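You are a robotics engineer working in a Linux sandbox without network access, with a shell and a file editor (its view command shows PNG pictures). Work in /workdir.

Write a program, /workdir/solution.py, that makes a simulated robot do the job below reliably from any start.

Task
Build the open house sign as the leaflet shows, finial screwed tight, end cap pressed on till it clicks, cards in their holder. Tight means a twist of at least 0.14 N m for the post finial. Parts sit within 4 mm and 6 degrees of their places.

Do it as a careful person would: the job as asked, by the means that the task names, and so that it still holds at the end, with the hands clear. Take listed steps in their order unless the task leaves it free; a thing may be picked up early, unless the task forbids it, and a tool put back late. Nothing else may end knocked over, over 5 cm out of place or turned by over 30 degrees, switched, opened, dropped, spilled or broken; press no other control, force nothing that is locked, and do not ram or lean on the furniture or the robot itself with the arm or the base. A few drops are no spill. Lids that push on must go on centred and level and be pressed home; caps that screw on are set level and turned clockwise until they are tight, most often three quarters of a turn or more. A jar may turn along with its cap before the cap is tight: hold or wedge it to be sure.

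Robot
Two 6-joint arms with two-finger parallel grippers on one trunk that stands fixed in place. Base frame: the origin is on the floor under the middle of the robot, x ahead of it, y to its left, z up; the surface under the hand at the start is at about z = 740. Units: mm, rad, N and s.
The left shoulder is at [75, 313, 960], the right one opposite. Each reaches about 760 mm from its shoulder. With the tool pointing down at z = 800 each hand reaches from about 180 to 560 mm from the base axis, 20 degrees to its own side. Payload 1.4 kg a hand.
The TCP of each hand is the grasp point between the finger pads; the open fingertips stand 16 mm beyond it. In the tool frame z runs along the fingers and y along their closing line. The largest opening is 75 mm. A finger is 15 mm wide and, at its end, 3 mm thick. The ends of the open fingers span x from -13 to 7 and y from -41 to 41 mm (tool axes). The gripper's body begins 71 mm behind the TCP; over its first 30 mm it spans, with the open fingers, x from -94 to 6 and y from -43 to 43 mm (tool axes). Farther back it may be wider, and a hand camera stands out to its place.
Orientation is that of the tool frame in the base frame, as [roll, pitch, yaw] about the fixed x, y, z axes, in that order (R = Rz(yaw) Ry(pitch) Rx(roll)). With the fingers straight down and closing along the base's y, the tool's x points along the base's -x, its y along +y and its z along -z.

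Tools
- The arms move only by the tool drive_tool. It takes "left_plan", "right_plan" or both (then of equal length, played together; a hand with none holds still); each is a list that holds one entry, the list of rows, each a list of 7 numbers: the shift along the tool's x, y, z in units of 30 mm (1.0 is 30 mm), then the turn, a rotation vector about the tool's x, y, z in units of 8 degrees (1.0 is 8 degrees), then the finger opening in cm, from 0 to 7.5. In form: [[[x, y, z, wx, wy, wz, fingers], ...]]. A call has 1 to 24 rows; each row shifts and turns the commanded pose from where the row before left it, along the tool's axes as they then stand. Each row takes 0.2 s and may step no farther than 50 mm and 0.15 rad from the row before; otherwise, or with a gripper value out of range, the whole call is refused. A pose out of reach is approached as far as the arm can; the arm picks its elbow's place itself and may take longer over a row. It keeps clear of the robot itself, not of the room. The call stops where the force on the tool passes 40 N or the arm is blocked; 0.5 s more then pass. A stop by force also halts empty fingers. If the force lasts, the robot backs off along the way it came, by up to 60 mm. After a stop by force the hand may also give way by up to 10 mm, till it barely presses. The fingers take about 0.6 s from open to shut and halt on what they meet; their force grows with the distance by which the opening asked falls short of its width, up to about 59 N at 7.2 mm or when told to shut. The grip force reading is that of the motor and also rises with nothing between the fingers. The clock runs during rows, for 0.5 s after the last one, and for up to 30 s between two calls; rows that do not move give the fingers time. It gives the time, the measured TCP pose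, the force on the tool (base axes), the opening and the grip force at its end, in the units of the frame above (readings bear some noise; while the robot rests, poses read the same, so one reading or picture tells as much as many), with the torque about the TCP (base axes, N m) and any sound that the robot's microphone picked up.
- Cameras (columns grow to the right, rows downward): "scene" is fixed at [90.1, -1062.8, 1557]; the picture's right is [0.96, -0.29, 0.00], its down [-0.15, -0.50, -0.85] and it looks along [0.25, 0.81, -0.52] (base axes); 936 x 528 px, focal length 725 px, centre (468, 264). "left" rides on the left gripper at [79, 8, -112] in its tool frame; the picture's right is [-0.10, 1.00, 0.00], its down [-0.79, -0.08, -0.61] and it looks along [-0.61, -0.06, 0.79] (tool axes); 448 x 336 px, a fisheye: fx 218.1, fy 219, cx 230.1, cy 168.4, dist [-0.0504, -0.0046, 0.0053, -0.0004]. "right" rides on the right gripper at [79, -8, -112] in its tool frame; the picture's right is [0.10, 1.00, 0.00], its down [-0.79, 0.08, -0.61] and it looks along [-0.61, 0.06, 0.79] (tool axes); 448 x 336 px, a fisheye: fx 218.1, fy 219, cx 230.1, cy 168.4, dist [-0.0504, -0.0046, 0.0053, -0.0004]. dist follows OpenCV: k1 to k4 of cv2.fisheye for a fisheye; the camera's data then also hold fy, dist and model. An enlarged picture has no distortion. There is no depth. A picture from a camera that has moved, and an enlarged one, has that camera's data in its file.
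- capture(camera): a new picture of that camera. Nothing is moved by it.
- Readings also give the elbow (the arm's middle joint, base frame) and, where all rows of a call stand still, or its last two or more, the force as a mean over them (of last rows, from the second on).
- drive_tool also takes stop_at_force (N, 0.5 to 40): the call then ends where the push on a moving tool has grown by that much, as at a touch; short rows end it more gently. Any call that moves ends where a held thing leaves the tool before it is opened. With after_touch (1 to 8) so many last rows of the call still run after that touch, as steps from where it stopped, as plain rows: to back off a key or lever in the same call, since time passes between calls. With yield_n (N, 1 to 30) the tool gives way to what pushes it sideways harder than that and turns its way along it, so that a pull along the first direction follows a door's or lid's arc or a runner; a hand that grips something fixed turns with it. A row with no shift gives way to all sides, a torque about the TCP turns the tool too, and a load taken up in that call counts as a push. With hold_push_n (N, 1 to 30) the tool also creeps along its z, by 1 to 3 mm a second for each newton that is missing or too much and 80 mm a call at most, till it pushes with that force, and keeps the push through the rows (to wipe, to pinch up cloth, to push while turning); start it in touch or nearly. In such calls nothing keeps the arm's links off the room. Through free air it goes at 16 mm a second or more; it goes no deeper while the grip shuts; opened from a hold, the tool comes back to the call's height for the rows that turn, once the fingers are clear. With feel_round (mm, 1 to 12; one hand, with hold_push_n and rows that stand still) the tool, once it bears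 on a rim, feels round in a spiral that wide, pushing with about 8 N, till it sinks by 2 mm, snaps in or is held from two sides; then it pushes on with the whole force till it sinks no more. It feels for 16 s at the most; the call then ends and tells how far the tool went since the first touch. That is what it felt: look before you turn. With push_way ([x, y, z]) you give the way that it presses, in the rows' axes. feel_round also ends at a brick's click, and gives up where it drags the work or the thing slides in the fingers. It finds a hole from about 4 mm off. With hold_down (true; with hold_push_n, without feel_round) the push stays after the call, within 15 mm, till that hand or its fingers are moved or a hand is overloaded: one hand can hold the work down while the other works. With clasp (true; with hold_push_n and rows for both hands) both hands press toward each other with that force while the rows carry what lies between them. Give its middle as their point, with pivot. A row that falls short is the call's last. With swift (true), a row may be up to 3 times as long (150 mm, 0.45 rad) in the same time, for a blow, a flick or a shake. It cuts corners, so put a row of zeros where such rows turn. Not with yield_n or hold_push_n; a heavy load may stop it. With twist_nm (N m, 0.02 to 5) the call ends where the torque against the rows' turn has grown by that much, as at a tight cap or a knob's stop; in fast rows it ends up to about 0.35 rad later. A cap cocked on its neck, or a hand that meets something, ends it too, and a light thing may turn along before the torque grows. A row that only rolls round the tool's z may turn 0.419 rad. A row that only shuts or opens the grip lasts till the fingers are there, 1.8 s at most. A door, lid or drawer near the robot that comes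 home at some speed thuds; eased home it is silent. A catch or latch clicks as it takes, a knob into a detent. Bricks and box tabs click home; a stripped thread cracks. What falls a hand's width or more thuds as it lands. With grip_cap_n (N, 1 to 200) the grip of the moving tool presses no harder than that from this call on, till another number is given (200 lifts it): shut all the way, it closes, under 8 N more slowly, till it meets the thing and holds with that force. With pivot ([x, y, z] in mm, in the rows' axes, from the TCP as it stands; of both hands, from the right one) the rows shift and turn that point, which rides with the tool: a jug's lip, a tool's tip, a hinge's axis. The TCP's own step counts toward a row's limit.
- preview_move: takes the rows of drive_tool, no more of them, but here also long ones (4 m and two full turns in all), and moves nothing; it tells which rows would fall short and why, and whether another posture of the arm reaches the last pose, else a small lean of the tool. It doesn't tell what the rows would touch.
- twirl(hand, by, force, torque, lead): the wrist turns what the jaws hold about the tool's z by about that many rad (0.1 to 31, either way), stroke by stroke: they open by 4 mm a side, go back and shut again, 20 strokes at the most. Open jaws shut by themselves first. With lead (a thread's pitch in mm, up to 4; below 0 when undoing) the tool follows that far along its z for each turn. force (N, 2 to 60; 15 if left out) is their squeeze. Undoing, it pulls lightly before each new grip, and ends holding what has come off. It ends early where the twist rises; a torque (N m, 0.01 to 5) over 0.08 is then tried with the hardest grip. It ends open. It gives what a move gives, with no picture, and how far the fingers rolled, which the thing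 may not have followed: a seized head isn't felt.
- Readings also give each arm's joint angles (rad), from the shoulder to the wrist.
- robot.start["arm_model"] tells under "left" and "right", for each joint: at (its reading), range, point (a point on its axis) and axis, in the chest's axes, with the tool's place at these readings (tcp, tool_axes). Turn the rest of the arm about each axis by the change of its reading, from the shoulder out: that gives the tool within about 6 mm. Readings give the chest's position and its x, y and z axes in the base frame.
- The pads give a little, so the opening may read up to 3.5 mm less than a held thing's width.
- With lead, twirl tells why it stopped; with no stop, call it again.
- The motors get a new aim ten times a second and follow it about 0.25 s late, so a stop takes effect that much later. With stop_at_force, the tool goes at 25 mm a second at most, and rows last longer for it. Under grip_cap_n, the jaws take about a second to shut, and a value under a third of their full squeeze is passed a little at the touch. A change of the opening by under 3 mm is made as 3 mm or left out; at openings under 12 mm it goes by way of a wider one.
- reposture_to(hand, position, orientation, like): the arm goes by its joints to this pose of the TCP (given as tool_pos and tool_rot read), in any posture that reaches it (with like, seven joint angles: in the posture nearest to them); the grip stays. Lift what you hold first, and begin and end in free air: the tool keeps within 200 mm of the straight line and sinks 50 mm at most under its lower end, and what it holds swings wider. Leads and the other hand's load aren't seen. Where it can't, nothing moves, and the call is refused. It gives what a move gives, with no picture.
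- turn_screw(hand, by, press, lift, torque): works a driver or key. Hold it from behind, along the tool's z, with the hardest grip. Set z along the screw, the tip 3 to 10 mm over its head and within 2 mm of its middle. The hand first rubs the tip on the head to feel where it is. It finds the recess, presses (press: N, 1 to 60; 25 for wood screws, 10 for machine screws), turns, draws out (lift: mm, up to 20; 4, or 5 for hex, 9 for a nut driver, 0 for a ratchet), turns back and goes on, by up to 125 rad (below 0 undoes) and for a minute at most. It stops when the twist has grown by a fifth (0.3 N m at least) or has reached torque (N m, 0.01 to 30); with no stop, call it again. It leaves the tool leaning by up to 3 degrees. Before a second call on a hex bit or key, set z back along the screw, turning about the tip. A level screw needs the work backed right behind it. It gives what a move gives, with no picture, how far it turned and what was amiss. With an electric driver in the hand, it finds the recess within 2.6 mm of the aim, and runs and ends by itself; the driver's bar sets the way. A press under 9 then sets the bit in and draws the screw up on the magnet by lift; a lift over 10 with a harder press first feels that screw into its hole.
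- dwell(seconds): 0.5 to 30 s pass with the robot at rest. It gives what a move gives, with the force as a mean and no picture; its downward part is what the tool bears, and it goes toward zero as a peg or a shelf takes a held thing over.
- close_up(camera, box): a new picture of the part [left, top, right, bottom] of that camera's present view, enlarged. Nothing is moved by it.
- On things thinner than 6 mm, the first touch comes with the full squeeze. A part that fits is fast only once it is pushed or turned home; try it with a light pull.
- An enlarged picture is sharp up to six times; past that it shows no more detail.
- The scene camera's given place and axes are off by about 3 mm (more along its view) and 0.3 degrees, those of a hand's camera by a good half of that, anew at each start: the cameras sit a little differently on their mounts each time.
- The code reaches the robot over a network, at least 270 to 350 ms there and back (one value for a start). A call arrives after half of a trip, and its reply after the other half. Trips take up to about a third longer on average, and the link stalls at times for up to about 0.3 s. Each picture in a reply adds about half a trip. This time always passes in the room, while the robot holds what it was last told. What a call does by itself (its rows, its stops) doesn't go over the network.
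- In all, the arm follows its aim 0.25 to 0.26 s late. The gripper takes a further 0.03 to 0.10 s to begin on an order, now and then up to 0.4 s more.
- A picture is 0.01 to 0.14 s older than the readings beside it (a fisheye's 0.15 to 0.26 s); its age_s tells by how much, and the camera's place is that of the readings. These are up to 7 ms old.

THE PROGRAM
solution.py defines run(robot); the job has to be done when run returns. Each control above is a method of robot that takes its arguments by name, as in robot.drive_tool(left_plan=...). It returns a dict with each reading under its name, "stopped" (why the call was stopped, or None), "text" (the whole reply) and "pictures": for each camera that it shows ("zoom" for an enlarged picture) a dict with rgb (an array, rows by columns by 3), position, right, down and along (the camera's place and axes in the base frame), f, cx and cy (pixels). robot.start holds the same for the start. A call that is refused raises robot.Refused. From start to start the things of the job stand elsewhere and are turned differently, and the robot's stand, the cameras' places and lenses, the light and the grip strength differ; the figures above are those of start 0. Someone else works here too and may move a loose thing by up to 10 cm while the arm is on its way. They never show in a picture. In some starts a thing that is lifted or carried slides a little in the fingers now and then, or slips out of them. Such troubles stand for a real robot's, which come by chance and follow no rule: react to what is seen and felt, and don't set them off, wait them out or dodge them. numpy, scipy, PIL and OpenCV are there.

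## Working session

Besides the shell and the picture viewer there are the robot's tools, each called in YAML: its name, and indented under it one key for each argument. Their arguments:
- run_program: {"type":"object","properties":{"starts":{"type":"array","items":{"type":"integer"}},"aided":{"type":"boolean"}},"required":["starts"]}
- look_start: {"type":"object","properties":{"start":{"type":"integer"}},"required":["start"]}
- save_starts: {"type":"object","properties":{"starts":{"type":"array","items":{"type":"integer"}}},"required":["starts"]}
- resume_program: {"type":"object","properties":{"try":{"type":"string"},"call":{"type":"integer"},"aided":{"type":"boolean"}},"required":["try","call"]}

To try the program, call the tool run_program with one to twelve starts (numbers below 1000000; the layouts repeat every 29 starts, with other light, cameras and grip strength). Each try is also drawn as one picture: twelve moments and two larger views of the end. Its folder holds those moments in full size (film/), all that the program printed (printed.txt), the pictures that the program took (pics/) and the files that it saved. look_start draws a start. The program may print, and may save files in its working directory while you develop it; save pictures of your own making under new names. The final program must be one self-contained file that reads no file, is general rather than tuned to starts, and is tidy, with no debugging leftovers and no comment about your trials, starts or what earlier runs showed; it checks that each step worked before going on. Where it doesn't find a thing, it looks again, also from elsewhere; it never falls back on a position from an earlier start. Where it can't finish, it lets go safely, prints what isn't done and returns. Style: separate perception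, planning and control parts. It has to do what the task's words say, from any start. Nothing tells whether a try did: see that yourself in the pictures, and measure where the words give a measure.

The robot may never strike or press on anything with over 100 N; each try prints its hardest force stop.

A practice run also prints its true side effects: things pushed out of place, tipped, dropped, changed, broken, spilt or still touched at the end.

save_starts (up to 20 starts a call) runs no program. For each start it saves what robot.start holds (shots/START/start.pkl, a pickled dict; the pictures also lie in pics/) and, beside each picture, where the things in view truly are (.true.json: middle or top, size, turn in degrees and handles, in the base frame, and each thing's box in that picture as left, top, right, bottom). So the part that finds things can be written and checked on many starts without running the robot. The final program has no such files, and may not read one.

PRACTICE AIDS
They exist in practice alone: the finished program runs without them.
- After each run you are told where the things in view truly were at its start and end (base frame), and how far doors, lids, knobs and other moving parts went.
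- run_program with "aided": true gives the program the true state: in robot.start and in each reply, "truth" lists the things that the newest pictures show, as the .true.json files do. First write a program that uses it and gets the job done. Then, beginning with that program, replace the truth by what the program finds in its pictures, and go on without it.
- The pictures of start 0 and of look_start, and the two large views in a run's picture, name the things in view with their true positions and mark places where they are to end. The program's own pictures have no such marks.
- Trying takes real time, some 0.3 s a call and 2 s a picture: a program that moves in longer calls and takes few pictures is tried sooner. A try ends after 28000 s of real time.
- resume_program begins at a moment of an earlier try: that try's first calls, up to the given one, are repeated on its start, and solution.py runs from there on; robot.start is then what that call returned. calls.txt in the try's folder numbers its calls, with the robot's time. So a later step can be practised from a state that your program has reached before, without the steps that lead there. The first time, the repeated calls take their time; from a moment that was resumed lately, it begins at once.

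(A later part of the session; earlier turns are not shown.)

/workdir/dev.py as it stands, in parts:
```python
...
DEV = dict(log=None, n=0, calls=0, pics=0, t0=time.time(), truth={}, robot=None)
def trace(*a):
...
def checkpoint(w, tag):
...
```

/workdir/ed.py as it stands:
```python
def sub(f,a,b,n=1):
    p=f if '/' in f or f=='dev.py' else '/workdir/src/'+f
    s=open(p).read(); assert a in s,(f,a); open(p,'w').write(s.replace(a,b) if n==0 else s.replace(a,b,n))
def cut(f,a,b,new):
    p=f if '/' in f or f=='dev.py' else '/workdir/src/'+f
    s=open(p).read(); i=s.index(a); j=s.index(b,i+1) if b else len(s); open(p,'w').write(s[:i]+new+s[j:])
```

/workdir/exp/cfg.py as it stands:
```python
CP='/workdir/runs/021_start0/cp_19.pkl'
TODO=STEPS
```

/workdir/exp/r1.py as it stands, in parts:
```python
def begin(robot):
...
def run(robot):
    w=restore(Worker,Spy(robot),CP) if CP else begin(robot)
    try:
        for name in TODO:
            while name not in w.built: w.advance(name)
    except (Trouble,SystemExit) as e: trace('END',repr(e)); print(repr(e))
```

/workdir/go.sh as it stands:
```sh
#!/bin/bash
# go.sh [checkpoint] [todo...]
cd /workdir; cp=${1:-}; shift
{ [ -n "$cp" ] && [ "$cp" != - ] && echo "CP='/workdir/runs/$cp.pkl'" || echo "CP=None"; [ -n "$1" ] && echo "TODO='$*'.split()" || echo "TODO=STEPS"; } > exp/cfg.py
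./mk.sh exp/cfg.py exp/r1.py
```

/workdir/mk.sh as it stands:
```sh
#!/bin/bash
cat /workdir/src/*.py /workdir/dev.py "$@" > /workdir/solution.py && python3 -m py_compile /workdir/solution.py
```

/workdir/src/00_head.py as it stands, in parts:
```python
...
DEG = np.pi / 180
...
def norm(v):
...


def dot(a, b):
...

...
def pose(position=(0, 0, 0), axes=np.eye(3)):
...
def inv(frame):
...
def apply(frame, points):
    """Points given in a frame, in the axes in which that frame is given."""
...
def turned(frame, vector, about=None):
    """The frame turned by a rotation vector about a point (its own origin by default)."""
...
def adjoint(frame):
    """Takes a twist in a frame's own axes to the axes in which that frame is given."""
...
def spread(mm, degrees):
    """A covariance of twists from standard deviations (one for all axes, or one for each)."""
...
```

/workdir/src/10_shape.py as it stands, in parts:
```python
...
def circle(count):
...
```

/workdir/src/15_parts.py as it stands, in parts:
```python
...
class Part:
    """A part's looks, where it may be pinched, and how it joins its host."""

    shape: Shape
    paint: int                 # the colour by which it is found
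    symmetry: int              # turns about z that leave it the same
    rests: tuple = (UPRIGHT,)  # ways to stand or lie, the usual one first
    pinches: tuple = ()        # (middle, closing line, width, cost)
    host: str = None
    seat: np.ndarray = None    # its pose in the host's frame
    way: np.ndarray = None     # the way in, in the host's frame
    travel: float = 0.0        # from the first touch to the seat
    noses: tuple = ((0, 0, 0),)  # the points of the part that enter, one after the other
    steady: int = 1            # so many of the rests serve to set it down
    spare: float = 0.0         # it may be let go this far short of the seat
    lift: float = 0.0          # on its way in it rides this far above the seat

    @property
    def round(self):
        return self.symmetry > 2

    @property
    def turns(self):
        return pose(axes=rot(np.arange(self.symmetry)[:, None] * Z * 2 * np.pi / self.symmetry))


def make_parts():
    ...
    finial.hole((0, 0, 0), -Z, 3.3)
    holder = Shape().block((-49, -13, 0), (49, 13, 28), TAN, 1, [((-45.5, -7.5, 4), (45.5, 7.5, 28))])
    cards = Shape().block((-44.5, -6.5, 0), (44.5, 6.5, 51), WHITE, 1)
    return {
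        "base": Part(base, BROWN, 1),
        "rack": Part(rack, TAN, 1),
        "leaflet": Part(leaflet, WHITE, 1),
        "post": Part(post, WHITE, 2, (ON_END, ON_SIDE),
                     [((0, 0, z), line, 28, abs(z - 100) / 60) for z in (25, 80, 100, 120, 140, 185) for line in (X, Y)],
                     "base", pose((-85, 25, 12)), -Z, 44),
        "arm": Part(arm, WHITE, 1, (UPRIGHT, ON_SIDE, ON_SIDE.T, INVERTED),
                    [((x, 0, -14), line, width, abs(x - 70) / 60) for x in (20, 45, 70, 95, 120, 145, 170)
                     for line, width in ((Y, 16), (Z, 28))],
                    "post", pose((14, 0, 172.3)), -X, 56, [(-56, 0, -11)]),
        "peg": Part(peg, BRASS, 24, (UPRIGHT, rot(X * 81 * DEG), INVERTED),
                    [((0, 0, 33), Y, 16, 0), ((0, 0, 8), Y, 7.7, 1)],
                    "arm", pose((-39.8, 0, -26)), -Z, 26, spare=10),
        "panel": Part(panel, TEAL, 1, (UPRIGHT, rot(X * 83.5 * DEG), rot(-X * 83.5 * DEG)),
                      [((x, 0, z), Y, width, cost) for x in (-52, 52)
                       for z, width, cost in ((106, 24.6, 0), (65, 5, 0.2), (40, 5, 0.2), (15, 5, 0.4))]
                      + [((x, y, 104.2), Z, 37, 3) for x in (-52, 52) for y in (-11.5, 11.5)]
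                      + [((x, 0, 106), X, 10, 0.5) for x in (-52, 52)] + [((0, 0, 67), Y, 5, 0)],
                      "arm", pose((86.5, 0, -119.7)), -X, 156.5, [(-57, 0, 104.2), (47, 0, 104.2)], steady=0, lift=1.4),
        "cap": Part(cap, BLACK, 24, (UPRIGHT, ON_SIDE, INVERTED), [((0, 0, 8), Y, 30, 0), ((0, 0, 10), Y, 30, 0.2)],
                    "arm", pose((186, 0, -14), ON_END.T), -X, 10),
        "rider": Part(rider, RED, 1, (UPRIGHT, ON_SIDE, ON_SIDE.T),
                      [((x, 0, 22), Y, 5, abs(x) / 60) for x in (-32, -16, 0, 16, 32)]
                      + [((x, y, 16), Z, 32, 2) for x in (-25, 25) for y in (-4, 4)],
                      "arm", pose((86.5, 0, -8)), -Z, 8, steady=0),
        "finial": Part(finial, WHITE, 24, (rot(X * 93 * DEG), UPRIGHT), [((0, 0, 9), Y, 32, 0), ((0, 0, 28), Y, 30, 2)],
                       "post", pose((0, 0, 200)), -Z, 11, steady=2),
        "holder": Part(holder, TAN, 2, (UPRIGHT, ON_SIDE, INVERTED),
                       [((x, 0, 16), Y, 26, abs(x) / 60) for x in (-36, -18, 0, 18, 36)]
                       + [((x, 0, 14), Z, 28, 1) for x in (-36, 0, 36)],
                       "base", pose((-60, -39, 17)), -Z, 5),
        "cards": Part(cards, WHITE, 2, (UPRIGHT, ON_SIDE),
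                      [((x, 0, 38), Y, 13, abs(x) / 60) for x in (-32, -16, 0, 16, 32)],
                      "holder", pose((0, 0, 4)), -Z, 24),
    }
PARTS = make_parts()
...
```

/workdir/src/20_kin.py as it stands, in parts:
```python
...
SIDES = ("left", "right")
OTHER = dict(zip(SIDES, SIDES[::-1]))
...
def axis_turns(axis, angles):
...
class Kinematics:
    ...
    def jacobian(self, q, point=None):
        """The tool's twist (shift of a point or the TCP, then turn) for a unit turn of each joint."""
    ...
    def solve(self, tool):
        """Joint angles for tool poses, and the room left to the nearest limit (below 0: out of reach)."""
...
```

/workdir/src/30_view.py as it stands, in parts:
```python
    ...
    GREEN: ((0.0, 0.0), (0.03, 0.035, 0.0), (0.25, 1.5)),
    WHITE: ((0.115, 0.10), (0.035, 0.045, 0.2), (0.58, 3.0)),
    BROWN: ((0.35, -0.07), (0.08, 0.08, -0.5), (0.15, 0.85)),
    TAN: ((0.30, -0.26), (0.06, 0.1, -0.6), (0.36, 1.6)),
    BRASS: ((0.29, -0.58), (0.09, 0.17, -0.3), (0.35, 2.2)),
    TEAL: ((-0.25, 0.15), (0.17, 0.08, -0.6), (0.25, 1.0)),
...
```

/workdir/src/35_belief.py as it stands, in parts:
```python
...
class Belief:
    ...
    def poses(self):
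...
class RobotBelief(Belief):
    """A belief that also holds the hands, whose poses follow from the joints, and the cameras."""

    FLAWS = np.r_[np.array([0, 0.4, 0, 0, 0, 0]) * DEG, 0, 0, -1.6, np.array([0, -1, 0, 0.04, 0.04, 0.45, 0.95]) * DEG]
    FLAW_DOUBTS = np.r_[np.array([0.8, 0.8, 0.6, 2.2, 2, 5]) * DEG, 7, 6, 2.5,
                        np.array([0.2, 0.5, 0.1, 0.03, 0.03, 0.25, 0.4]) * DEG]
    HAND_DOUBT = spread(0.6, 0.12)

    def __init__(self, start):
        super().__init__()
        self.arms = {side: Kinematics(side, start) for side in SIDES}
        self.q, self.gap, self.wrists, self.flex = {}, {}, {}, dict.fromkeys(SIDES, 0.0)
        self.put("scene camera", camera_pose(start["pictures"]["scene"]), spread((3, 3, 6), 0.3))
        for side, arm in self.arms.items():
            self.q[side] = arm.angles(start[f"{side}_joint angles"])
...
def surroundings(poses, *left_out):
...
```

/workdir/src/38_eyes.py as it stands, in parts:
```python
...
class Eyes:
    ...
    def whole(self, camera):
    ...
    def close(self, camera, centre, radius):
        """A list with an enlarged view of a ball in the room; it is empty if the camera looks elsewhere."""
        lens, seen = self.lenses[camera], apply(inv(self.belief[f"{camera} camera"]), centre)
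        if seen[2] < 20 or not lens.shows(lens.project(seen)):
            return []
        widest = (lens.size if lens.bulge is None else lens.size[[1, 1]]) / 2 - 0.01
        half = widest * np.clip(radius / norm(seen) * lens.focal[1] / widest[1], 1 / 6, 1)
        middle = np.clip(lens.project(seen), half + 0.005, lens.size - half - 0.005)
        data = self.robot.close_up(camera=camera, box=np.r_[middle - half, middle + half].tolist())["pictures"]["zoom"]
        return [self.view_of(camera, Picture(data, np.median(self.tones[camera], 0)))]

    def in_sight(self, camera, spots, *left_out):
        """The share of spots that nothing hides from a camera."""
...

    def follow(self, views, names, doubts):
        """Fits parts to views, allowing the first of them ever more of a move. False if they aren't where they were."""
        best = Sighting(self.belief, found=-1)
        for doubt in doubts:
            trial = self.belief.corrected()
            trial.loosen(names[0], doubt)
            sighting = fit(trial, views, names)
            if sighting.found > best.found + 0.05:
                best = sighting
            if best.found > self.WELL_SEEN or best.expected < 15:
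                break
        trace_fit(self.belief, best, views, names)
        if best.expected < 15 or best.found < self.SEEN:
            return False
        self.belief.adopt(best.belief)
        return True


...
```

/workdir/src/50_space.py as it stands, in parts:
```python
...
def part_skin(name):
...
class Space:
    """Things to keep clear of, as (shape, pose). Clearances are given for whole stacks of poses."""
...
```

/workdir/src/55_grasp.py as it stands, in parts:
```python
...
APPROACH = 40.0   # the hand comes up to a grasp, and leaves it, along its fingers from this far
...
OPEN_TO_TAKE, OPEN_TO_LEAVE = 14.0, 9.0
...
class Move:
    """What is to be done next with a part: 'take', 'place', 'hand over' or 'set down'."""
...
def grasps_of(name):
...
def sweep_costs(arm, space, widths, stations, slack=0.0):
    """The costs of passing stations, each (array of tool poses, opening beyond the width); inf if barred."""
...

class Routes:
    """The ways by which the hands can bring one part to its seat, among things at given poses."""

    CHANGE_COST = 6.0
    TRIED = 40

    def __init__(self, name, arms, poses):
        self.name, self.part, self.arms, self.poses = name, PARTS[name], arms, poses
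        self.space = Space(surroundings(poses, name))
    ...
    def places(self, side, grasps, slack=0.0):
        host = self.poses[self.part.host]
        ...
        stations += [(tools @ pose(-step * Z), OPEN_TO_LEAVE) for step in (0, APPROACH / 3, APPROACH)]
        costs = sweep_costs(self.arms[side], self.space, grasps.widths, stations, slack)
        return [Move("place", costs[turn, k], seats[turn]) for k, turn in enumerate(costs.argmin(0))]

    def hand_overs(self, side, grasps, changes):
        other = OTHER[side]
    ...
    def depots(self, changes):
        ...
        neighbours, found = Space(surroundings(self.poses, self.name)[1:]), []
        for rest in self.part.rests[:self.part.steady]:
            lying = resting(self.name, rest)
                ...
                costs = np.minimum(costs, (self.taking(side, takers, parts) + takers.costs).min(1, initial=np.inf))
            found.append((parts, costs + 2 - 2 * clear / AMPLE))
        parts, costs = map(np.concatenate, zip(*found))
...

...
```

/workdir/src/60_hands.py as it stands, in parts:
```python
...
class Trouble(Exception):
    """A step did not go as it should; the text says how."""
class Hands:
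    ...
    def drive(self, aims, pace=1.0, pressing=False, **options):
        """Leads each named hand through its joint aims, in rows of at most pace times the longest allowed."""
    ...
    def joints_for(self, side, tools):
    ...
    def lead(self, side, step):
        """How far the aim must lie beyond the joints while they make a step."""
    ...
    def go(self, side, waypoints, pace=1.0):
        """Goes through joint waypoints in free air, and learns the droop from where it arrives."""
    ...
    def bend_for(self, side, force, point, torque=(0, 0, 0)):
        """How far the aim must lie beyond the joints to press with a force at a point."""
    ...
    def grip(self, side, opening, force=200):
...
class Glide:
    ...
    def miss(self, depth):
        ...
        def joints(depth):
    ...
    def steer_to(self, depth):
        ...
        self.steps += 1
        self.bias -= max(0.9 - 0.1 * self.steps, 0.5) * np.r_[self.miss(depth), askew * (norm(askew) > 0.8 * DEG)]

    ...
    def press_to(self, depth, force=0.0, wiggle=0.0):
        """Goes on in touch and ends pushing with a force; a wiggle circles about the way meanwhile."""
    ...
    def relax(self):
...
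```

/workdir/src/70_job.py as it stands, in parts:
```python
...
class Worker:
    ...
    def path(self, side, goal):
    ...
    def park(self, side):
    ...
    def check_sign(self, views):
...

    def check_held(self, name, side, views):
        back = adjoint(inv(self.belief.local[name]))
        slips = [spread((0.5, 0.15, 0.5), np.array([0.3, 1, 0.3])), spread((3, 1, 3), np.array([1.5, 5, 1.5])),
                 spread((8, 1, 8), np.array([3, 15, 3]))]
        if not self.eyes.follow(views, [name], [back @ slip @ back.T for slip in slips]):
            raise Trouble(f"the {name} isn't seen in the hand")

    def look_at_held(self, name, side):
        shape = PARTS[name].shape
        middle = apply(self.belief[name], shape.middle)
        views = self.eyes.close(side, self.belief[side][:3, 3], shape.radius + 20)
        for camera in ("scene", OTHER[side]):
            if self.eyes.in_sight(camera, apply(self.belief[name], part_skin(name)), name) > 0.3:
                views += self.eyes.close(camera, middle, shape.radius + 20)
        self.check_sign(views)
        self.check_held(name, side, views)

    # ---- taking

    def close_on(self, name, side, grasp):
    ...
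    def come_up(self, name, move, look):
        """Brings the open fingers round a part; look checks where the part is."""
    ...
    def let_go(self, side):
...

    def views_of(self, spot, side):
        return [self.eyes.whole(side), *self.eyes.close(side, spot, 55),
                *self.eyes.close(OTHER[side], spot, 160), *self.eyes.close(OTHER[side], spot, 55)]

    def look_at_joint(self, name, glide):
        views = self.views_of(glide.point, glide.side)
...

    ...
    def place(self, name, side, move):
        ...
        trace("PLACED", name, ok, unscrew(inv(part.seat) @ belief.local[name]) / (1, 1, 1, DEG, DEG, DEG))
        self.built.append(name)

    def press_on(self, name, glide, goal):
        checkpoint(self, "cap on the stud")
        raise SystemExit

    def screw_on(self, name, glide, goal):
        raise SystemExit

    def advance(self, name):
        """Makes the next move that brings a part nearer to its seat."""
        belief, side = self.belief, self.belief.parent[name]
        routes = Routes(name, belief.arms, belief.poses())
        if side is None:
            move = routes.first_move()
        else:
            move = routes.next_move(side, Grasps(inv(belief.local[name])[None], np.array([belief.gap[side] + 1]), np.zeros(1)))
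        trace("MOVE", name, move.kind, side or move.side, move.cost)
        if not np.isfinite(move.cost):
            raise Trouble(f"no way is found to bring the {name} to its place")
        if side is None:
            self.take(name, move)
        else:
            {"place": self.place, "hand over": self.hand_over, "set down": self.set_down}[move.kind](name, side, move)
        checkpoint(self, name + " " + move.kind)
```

View /workdir/v/a.png

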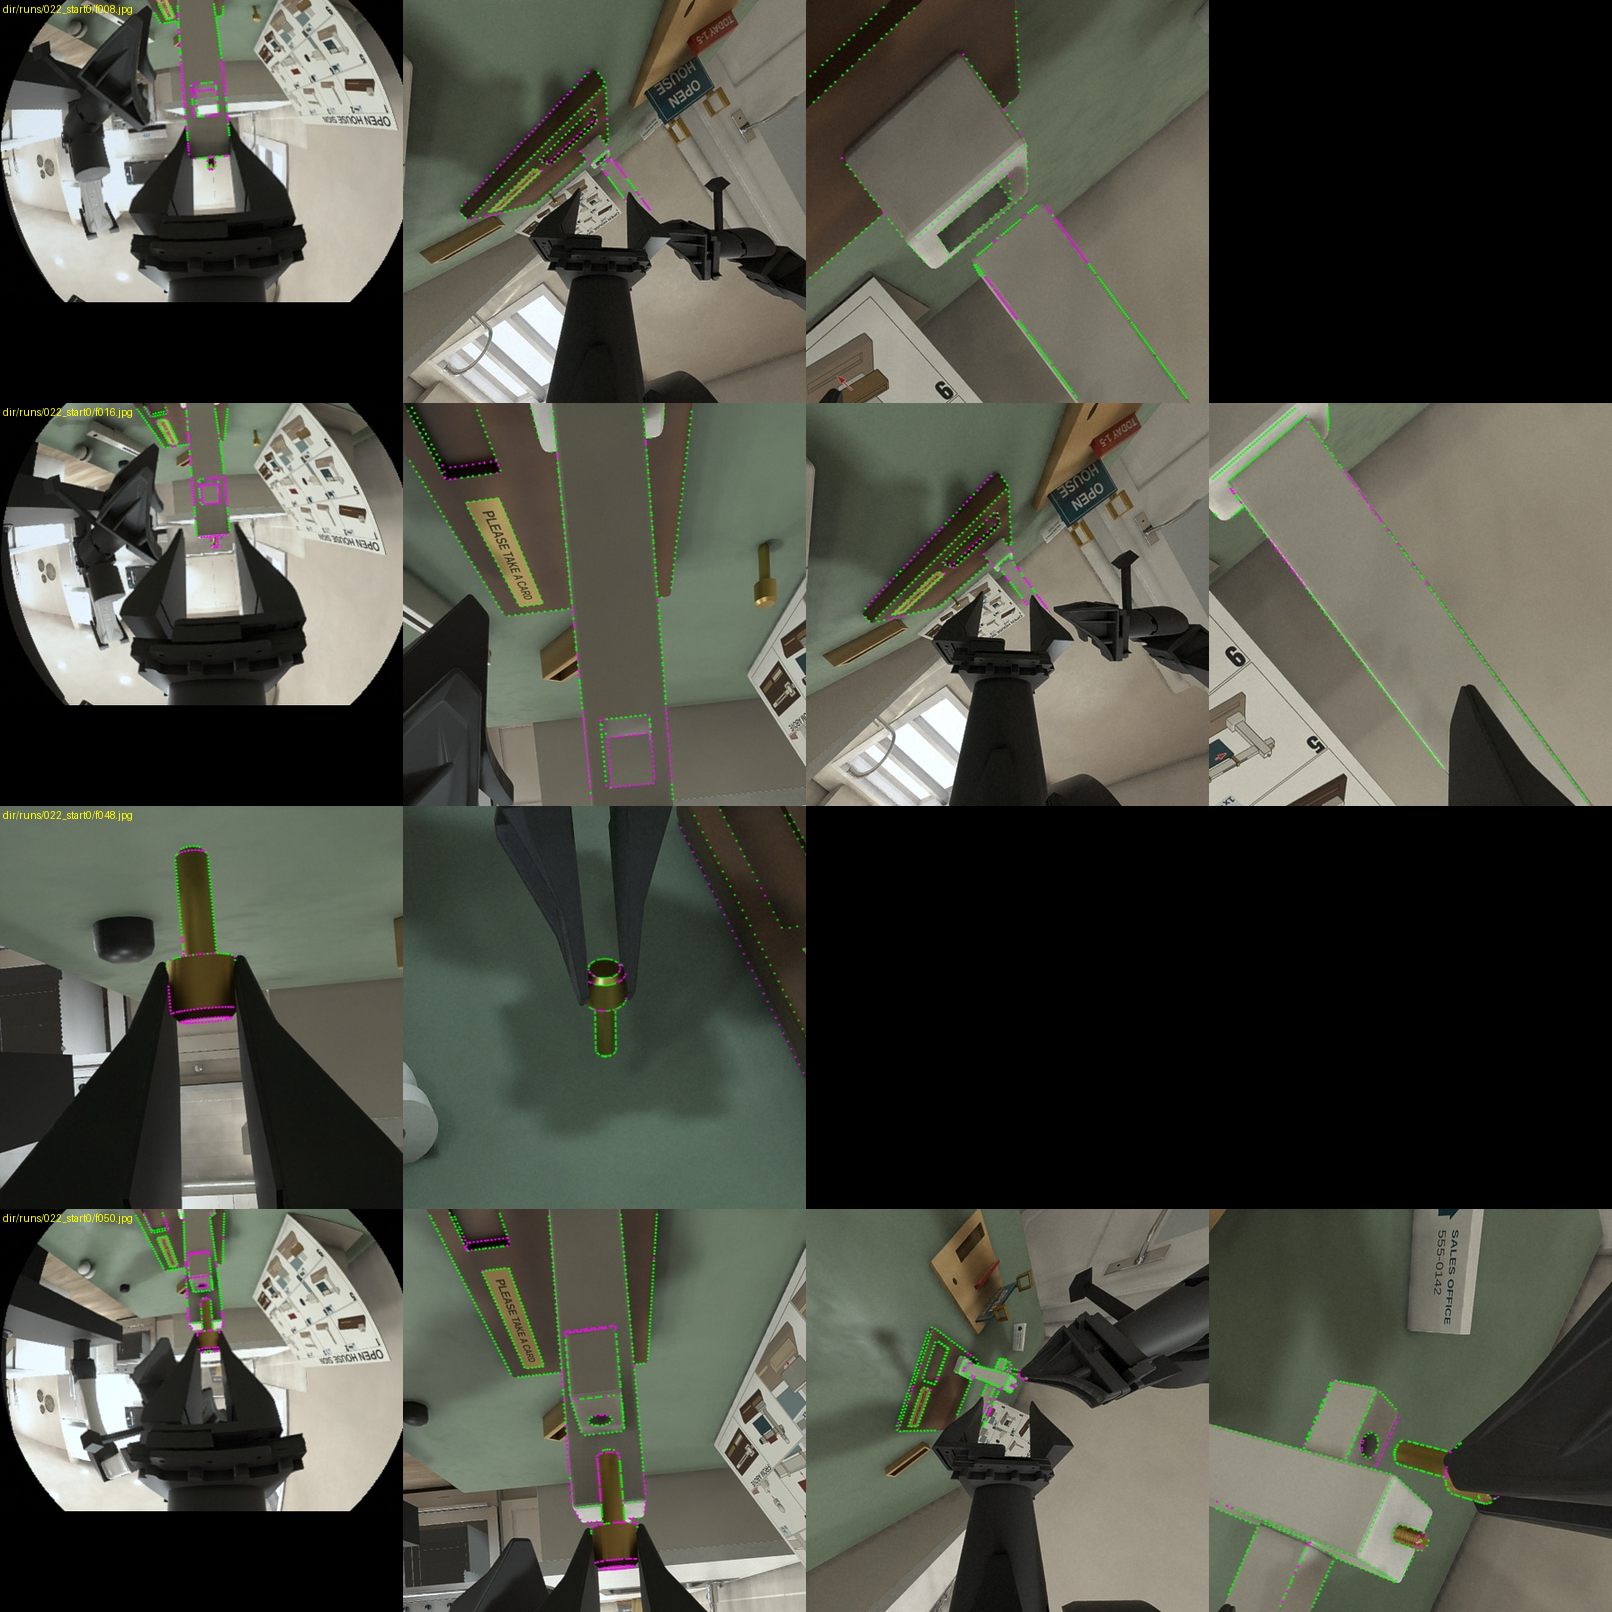

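```bash
cd /workdir && python3 - <<'EOF'
import sys; sys.path.insert(0,'/workdir')
from ed import *
sub('30_view.py','BRASS: ((0.29, -0.58), (0.09, 0.17, -0.3), (0.35, 2.2))','BRASS: ((0.3, -0.55), (0.1, 0.22, -0.3), (0.12, 2.4))')
sub('30_view.py','(0.58, 3.0)','(0.48, 3.0)')
sub('35_belief.py','HAND_DOUBT = spread(0.6, 0.12)','HAND_DOUBT = spread(0.8, 0.18)')
sub('38_eyes.py','1 / 6, 1)','1 / 6, 0.7)')
sub('38_eyes.py','def follow(self, views, names, doubts):','def follow(self, views, names, doubts, least=SEEN):')
sub('38_eyes.py','best.found < self.SEEN','best.found < least')
cut('70_job.py','    def check_held','    # ---- taking','''    def check_held(self, name, side, views):
        if self.belief.gap[side] < min(width for _, _, width, _ in PARTS[name].pinches) - 3.6:
            raise Trouble(f"the {name} has slipped out of the hand")
        back = adjoint(inv(self.belief.local[name]))
        slips = [spread((0.5, 0.15, 0.5), np.array([0.3, 1, 0.3])), spread((3, 1, 3), np.array([1.5, 5, 1.5])),
                 spread((8, 1, 8), np.array([3, 15, 3]))]
        return self.eyes.follow(views, [name], [back @ slip @ back.T for slip in slips], least=0.2)

    def look_at_held(self, name, side):
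        shape = PARTS[name].shape
        middle = apply(self.belief[name], shape.middle)
        views = [self.eyes.whole(side), *self.eyes.close(side, self.belief[side][:3, 3], shape.radius + 20)]
        for camera in ("scene", OTHER[side]):
            if self.eyes.in_sight(camera, apply(self.belief[name], part_skin(name)), name) > 0.3:
                views += self.eyes.close(camera, middle, shape.radius + 20)
        self.check_sign(views)
        self.check_held(name, side, views)

''')
cut('70_job.py','    def views_of','    def look_at_joint','''    def views_of(self, spot, side):
        views = [view for camera in (side, OTHER[side]) for view in (self.eyes.whole(camera), *self.eyes.close(camera, spot, 60))]
        return views + (self.eyes.close("scene", spot, 80) if self.eyes.in_sight("scene", spot + 25 * circle(8)) > 0.4 else [])

''')
sub('60_hands.py','max(0.9 - 0.1 * self.steps, 0.5)','max(0.75 - 0.1 * self.steps, 0.45)')
EOF
grep checkpoint runs/022*/trace.txt | tail -3; cat > tr.sh <<'EOF'
#!/bin/bash
# tr.sh run [pattern]
grep -E "${2:-.}" $(ls -d /workdir/runs/$1*|head -1)/trace.txt | cut -c1-${W:-150}
EOF
chmod +x tr.sh
```

```text
144 200s checkpoint peg set down
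160 216s checkpoint peg take
162 225s checkpoint peg lined up
```

```bash
cd /workdir && ./go.sh 022_start0/cp_160
```

```text
(no output)
```

resume_program:
  try: "022_start0"
  call: 160
  aided: true

```text
start 0: the program ran to its end; ended at 260 s after 6 calls; force stops 0; side effects: none; picture: runs/023_start0/film.png
truly, at the start (base frame, mm): sign post middle [294.0, 145.0, 754.0], turned -76.0 degrees; sign arm middle [341.0, -114.0, 754.0], turned -79.0 degrees; brass locking peg middle [603.0, -143.0, 760.0], turned 43.0 degrees; hanging sign panel middle [500.0, 253.0, 806.0], turned -104.0 degrees; rider strip middle [466.0, 288.0, 764.0], turned -104.0 degrees; card holder middle [449.0, -250.0, 754.0], turned 50.0 degrees; sales card pack middle [659.0, 284.0, 765.0], turned 125.0 degrees; arm end cap middle [270.0, -227.0, 749.0], turned -50.0 degrees; post finial middle [242.0, -68.0, 755.0], turned -176.0 degrees; sign base middle [470.0, -25.0, 768.0], turned -90.0 degrees; sign parts rack middle [460.0, 263.0, 749.0], turned -104.0 degrees
truly, at the end (base frame, mm): sign post middle [495.0, 59.0, 858.0], turned 90.0 degrees; sign arm middle [496.0, -26.0, 908.0], turned 92.0 degrees; brass locking peg middle [328.0, -58.0, 747.0], turned 51.0 degrees; hanging sign panel middle [500.0, 253.0, 806.0], turned -104.0 degrees; rider strip middle [466.0, 288.0, 764.0], turned -104.0 degrees; card holder middle [449.0, -250.0, 754.0], turned 50.0 degrees; sales card pack middle [659.0, 284.0, 765.0], turned 125.0 degrees; arm end cap middle [270.0, -227.0, 749.0], turned -50.0 degrees; post finial middle [242.0, -68.0, 755.0], turned -176.0 degrees; sign base middle [470.0, -25.0, 768.0], turned -90.0 degrees; sign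 parts rack middle [460.0, 263.0, 749.0], turned -104.0 degrees; sign leaflet middle [743.0, -205.0, 873.0], turned -89.0 degrees
Trouble('the peg has slipped out of the hand')
```

```bash
cd /workdir; ./tr.sh 023 | grep -v "base+"
```

```text
160 183s MOVE peg place left 0.92
162 189s checkpoint peg lined up
166 192s END Trouble('the peg has slipped out of the hand')
```

View /workdir/runs/023_start0/film.png

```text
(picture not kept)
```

```bash
cd /workdir && sed -n '128,142p;155,162p' runs/022*/calls.txt | cut -c1-120; echo; tail -n 12 runs/023*/calls.txt | cut -c1-120
```

```text
128 197.7 s drive_tool
129 198.9 s drive_tool
130 200.9 s drive_tool
131 203.0 s drive_tool
132 203.3 s close_up
133 209.1 s drive_tool
134 209.4 s close_up
135 209.9 s close_up
136 211.6 s drive_tool
137 212.9 s drive_tool
138 214.1 s drive_tool
139 215.7 s drive_tool
140 217.0 s drive_tool
141 218.6 s drive_tool
142 220.9 s drive_tool
155 241.1 s drive_tool
156 242.3 s drive_tool
157 244.4 s drive_tool
158 246.4 s drive_tool
159 246.7 s close_up
160 247.2 s close_up
161 253.5 s drive_tool
162 257.0 s drive_tool

155 241.6 s drive_tool
156 242.8 s drive_tool
157 245.1 s drive_tool
158 247.1 s drive_tool
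159 247.4 s close_up
160 247.9 s close_up
161 253.9 s drive_tool
162 257.5 s drive_tool
163 257.8 s capture
164 258.3 s close_up
165 258.8 s capture
166 259.2 s close_up
```

```bash
cd /workdir && python3 - <<'EOF'
import sys; sys.path.insert(0,'/workdir')
from ed import *
sub('15_parts.py','    steady: int = 1            # so many of the rests serve to set it down','    steady: tuple = (0,)       # the costs of setting it down in the first of these ways')
sub('15_parts.py','steady=0','steady=()',0)
sub('15_parts.py','steady=2','steady=(1, 0)')
sub('15_parts.py','26, spare=10','26, steady=(5, 0), spare=10')
sub('15_parts.py','(25, 80, 100, 120, 140, 185) for line in (X, Y)]','(25, 80, 100, 120, 140, 185) for line in (X, Y)]\n                     + [((0, 0, 160), Y, 28, 1)]')
sub('55_grasp.py','for rest in self.part.rests[:self.part.steady]:','for rest, risk in zip(self.part.rests, self.part.steady):')
sub('55_grasp.py','costs + 2 - 2 * clear','costs + risk + 2 - 2 * clear')
sub('55_grasp.py','''        costs = sweep_costs(self.arms[side], self.space, grasps.widths, stations, slack)
        return [Move("place"''','''        costs = sweep_costs(self.arms[side], self.space, grasps.widths, stations, slack)
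        if self.name == "cap":
            costs += strain_costs(self.arms[side], tools, back)
        return [Move("place"''')
sub('55_grasp.py','''class Routes:''','''def strain_costs(arm, tools, way):
    """Grows with the levers at which a push along a way acts on the soft wrist joints."""
    frames = arm.frames(arm.solve(tools)[0])
    levers = [dot(np.cross((tools - frames[j])[..., :3, 3], way), frames[j][..., :3, arm.AXES[j]]) for j in (3, 4, 5)]
    return norm(np.stack(levers, -1)) / 20


def plan_brace(side, arm, poses, point, way):
    """The grasp of the post that best takes up a push."""
    grasps = grasps_of("post")
    tools = poses["post"] @ grasps.tools
    stations = [(tools @ pose(-step * Z), OPEN_TO_TAKE) for step in (0, APPROACH / 2, APPROACH)]
    costs = sweep_costs(arm, Space(surroundings(poses, "post")), grasps.widths, stations)
    costs += strain_costs(arm, tools, way) + norm(np.cross(tools[:, :3, 3] - point, way)) / 12
    k = costs.argmin()
    return Move("take", costs[k], poses["post"], side, grasps[k], grasps.widths[k] + OPEN_TO_TAKE)


def plan_stroke(name, arms, poses):
    """The grasp from which a hand can turn an upright round part farthest clockwise, and that angle."""
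    grasps, step, best = grasps_of(name), 10 * DEG, (Move("take", np.inf), 0.0)
    grasps = grasps[grasps.costs < 1.5]
    parts = poses[name] @ pose(axes=axis_turns(2, -step * np.arange(36)))
    tools = parts[:, None] @ grasps.tools
    for side, arm in arms.items():
        stations = [(tools @ pose(-back * Z), OPEN_TO_TAKE) for back in (0, APPROACH)]
        costs, q = sweep_costs(arm, Space(surroundings(poses, name)), grasps.widths, stations), arm.solve(tools)[0]
        costs[np.abs(q - np.roll(q, 1, 0)).max(-1) > 0.4] = np.inf
        for count in range(1, 16):
            costs = np.maximum(costs, np.roll(costs, -1, 0))
            total = costs + 2 * grasps.costs + 40 / count
            at, k = np.unravel_index(total.argmin(), total.shape)
            if total[at, k] < best[0].cost:
                best = Move("take", total[at, k], parts[at], side, grasps[k], grasps.widths[k] + OPEN_TO_TAKE), count * step
    return best


class Routes:''')
cut('70_job.py','    def press_on(','    def advance(','''    def press_on(self, name, glide, goal):
        """Presses a part on till it clicks, while the other hand holds the post and pushes back."""
        belief, hands, side, other = self.belief, self.hands, glide.side, OTHER[glide.side]
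        glide.relax()
        brace = plan_brace(other, belief.arms[other], belief.poses(), glide.point, glide.way)
        trace("brace", brace.cost, strain_costs(belief.arms[side], belief[side], glide.way))
        self.come_up("post", brace, lambda: self.check_sign([self.eyes.whole(other), *self.eyes.close(other, belief[other][:3, 3], 80)]))
        hands.grip(other, 0)
        hands.grip(side, 0)
        at_ease, hands.heard = dict(hands.aim), ""
        bends = {side: hands.bend_for(side, glide.way, glide.point), other: hands.bend_for(other, -glide.way, belief[other][:3, 3])}
        for force in (6, 12, 17, 22, 27, 32):
            hands.drive({hand: at_ease[hand] + np.linspace(force - 4, force, 4)[:, None] * bends[hand] for hand in SIDES}, pressing=True)
            trace("cap", force, glide.depth, glide.miss(glide.depth), [hands.reply[f"{hand}_contact_force"] for hand in SIDES])
            if "click" in hands.heard:
                break
        hands.drive({hand: np.linspace(hands.aim[hand], belief.q[hand] + belief.flex[hand] + hands.droop[hand], 6)[1:] for hand in SIDES})
        self.look_at_joint(name, glide)
        self.let_go(other)

    def screw_on(self, name, glide, goal):
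        glide.press_to(glide.depth + 3, 3, 1)
        self.look_at_joint(name, glide)
        glide.relax()

    def tighten(self, name):
        belief, hands = self.belief, self.hands
        move, stroke = plan_stroke(name, belief.arms, belief.poses())
        side = move.side
        trace("stroke", side, move.cost, stroke / DEG, move.grasp.tools[0][2])
        self.park(OTHER[side])
        self.come_up(name, move, lambda: self.check_sign([self.eyes.whole(side), *self.eyes.close(side, belief[name][:3, 3], 60)]))
        checkpoint(self, "at finial")
        frame = belief[name]
        tools = np.array([turned(belief[side], -angle * frame[:3, 2], frame[:3, 3]) for angle in np.arange(0, stroke + 0.01, 5 * DEG)])
        for k in range(int(10 / stroke) + 1):
            trace("gap", hands.grip(side, 0, 12))
            q = hands.joints_for(side, tools)
            aims = q[1:] + hands.lead(side, np.diff(q, axis=0))
            for j in range(0, len(aims), 4):
                hands.drive({side: aims[j:j + 4]})
                lag = (belief.q[side] - q[1:][j:j + 4][-1])
                wrench = np.linalg.solve(belief.arms[side].jacobian(belief.q[side], frame[:3, 3]).T, lag * hands.STIFFNESS) * (1e3, 1e3, 1e3, 1, 1, 1)
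                torque = hands.reply[f"{side}_torque"]
                self.eyes.whole(side)
                trace("turn", k, j * 5, torque, wrench, [DEV["truth"]["finial"][k] for k in ("centre", "yaw", "tilt")], DEV["truth"]["base"]["yaw"])
            hands.grip(side, move.gap)
            hands.go(side, q[::-2])
        trace(DEV["truth"]["finial"])
        self.let_go(side)

''')
sub('70_job.py','''        self.built.append(name)
''','''        self.built.append(name)
        if name == "finial":
            self.tighten(name)
''')
sub('exp/r1.py','        for name in TODO:','        for name in (TODO if "/" not in TODO else " ".join(TODO).split("/")[int(w.belief["base"][1,3]<-60)].split()):')
EOF
./go.sh - post finial / post arm panel cap rider holder cards
```

```text
(no output)
```

run_program:
  starts: [0,1]
  aided: true

```text
start 0: the program ran to its end; ended at 151 s after 100 calls; force stops 0; side effects: sign post is still touched; picture: runs/024_start0/film.png
truly, at the start (base frame, mm): sign post middle [294.0, 145.0, 754.0], turned -76.0 degrees; sign arm middle [341.0, -114.0, 754.0], turned -79.0 degrees; brass locking peg middle [603.0, -143.0, 760.0], turned 43.0 degrees; hanging sign panel middle [500.0, 253.0, 806.0], turned -104.0 degrees; rider strip middle [466.0, 288.0, 764.0], turned -104.0 degrees; card holder middle [449.0, -250.0, 754.0], turned 50.0 degrees; sales card pack middle [659.0, 284.0, 765.0], turned 125.0 degrees; arm end cap middle [270.0, -227.0, 749.0], turned -50.0 degrees; post finial middle [242.0, -68.0, 755.0], turned -176.0 degrees; sign base middle [470.0, -25.0, 768.0], turned -90.0 degrees; sign parts rack middle [460.0, 263.0, 749.0], turned -104.0 degrees
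truly, at the end (base frame, mm): sign post middle [493.0, 62.0, 901.0], turned 89.0 degrees; sign arm middle [341.0, -114.0, 754.0], turned -79.0 degrees; brass locking peg middle [603.0, -143.0, 760.0], turned 43.0 degrees; hanging sign panel middle [500.0, 253.0, 806.0], turned -104.0 degrees; rider strip middle [466.0, 288.0, 764.0], turned -104.0 degrees; card holder middle [449.0, -250.0, 754.0], turned 50.0 degrees; sales card pack middle [659.0, 284.0, 765.0], turned 125.0 degrees; arm end cap middle [270.0, -227.0, 749.0], turned -50.0 degrees; post finial middle [242.0, -68.0, 755.0], turned -176.0 degrees; sign base middle [470.0, -25.0, 768.0], turned -90.0 degrees; sign parts rack middle [460.0, 263.0, 749.0], turned -104.0 degrees; sign leaflet middle [743.0, -205.0, 873.0], turned -89.0 degrees
Trouble("the post doesn't go home")

start 1: the program ran to its end; ended at 338 s after 235 calls; force stops 0; side effects: sign panel is still touched; picture: runs/024_start1/film.png
truly, at the start (base frame, mm): sign post middle [395.0, 77.0, 754.0], turned -85.0 degrees; sign arm middle [326.0, -295.0, 754.0], turned -92.0 degrees; brass locking peg middle [332.0, -122.0, 760.0], turned 149.0 degrees; hanging sign panel middle [607.0, 99.0, 806.0], turned -83.0 degrees; rider strip middle [562.0, 120.0, 764.0], turned -83.0 degrees; card holder middle [390.0, -526.0, 754.0], turned 82.0 degrees; sales card pack middle [607.0, -115.0, 765.0], turned 46.0 degrees; arm end cap middle [449.0, -359.0, 749.0], turned 95.0 degrees; post finial middle [558.0, -358.0, 755.0], turned 155.0 degrees; sign base middle [470.0, -175.0, 768.0], turned -90.0 degrees; sign parts rack middle [565.0, 94.0, 749.0], turned -83.0 degrees
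truly, at the end (base frame, mm): sign post middle [496.0, -87.0, 858.0], turned 92.0 degrees; sign arm middle [498.0, -171.0, 910.0], turned 83.0 degrees; brass locking peg middle [332.0, -122.0, 760.0], turned 149.0 degrees; hanging sign panel middle [498.0, -239.0, 868.0], turned -90.0 degrees; card holder middle [390.0, -526.0, 754.0], turned 82.0 degrees; sales card pack middle [607.0, -115.0, 765.0], turned 46.0 degrees; arm end cap middle [449.0, -359.0, 749.0], turned 95.0 degrees; post finial middle [558.0, -358.0, 755.0], turned 155.0 degrees; sign base middle [473.0, -173.0, 768.0], turned -88.0 degrees; sign leaflet middle [766.0, -449.0, 873.0], turned -90.0 degrees; sign parts rack middle [565.0, 94.0, 749.0], turned -83.0 degrees
truly, parts that move: back door lever turns from 0 (shut) to 40 (open) degrees: -0 at the start, -0 to -0 on the way, -0 at the end
Trouble("the panel doesn't go home")
```

```bash
cd /workdir; ./tr.sh 024_start0 | sed -n '/MOVE finial/,$p' | grep -v "base+"; ./tr.sh 024_start1 'MOVE|PLACED|END|TEXT|cap|brace'
```

```text
19 25s MOVE post take left 3.16
33 40s MOVE post place left 0.01
71 113s PLACED post True [ 0.05 -0.22 -0.23 -0.05 -0.01 -0.33]
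71 114s MOVE arm take right 1.97
85 130s MOVE arm place right 0.51
140 229s PLACED arm True [ 0.88  0.09 -0.24  0.6   1.35  0.04]
140 231s MOVE panel take left 8.58
154 250s MOVE panel hand over left 8.51
174 291s MOVE panel place right 1.5
235 407s END Trouble("the panel doesn't go home")
```

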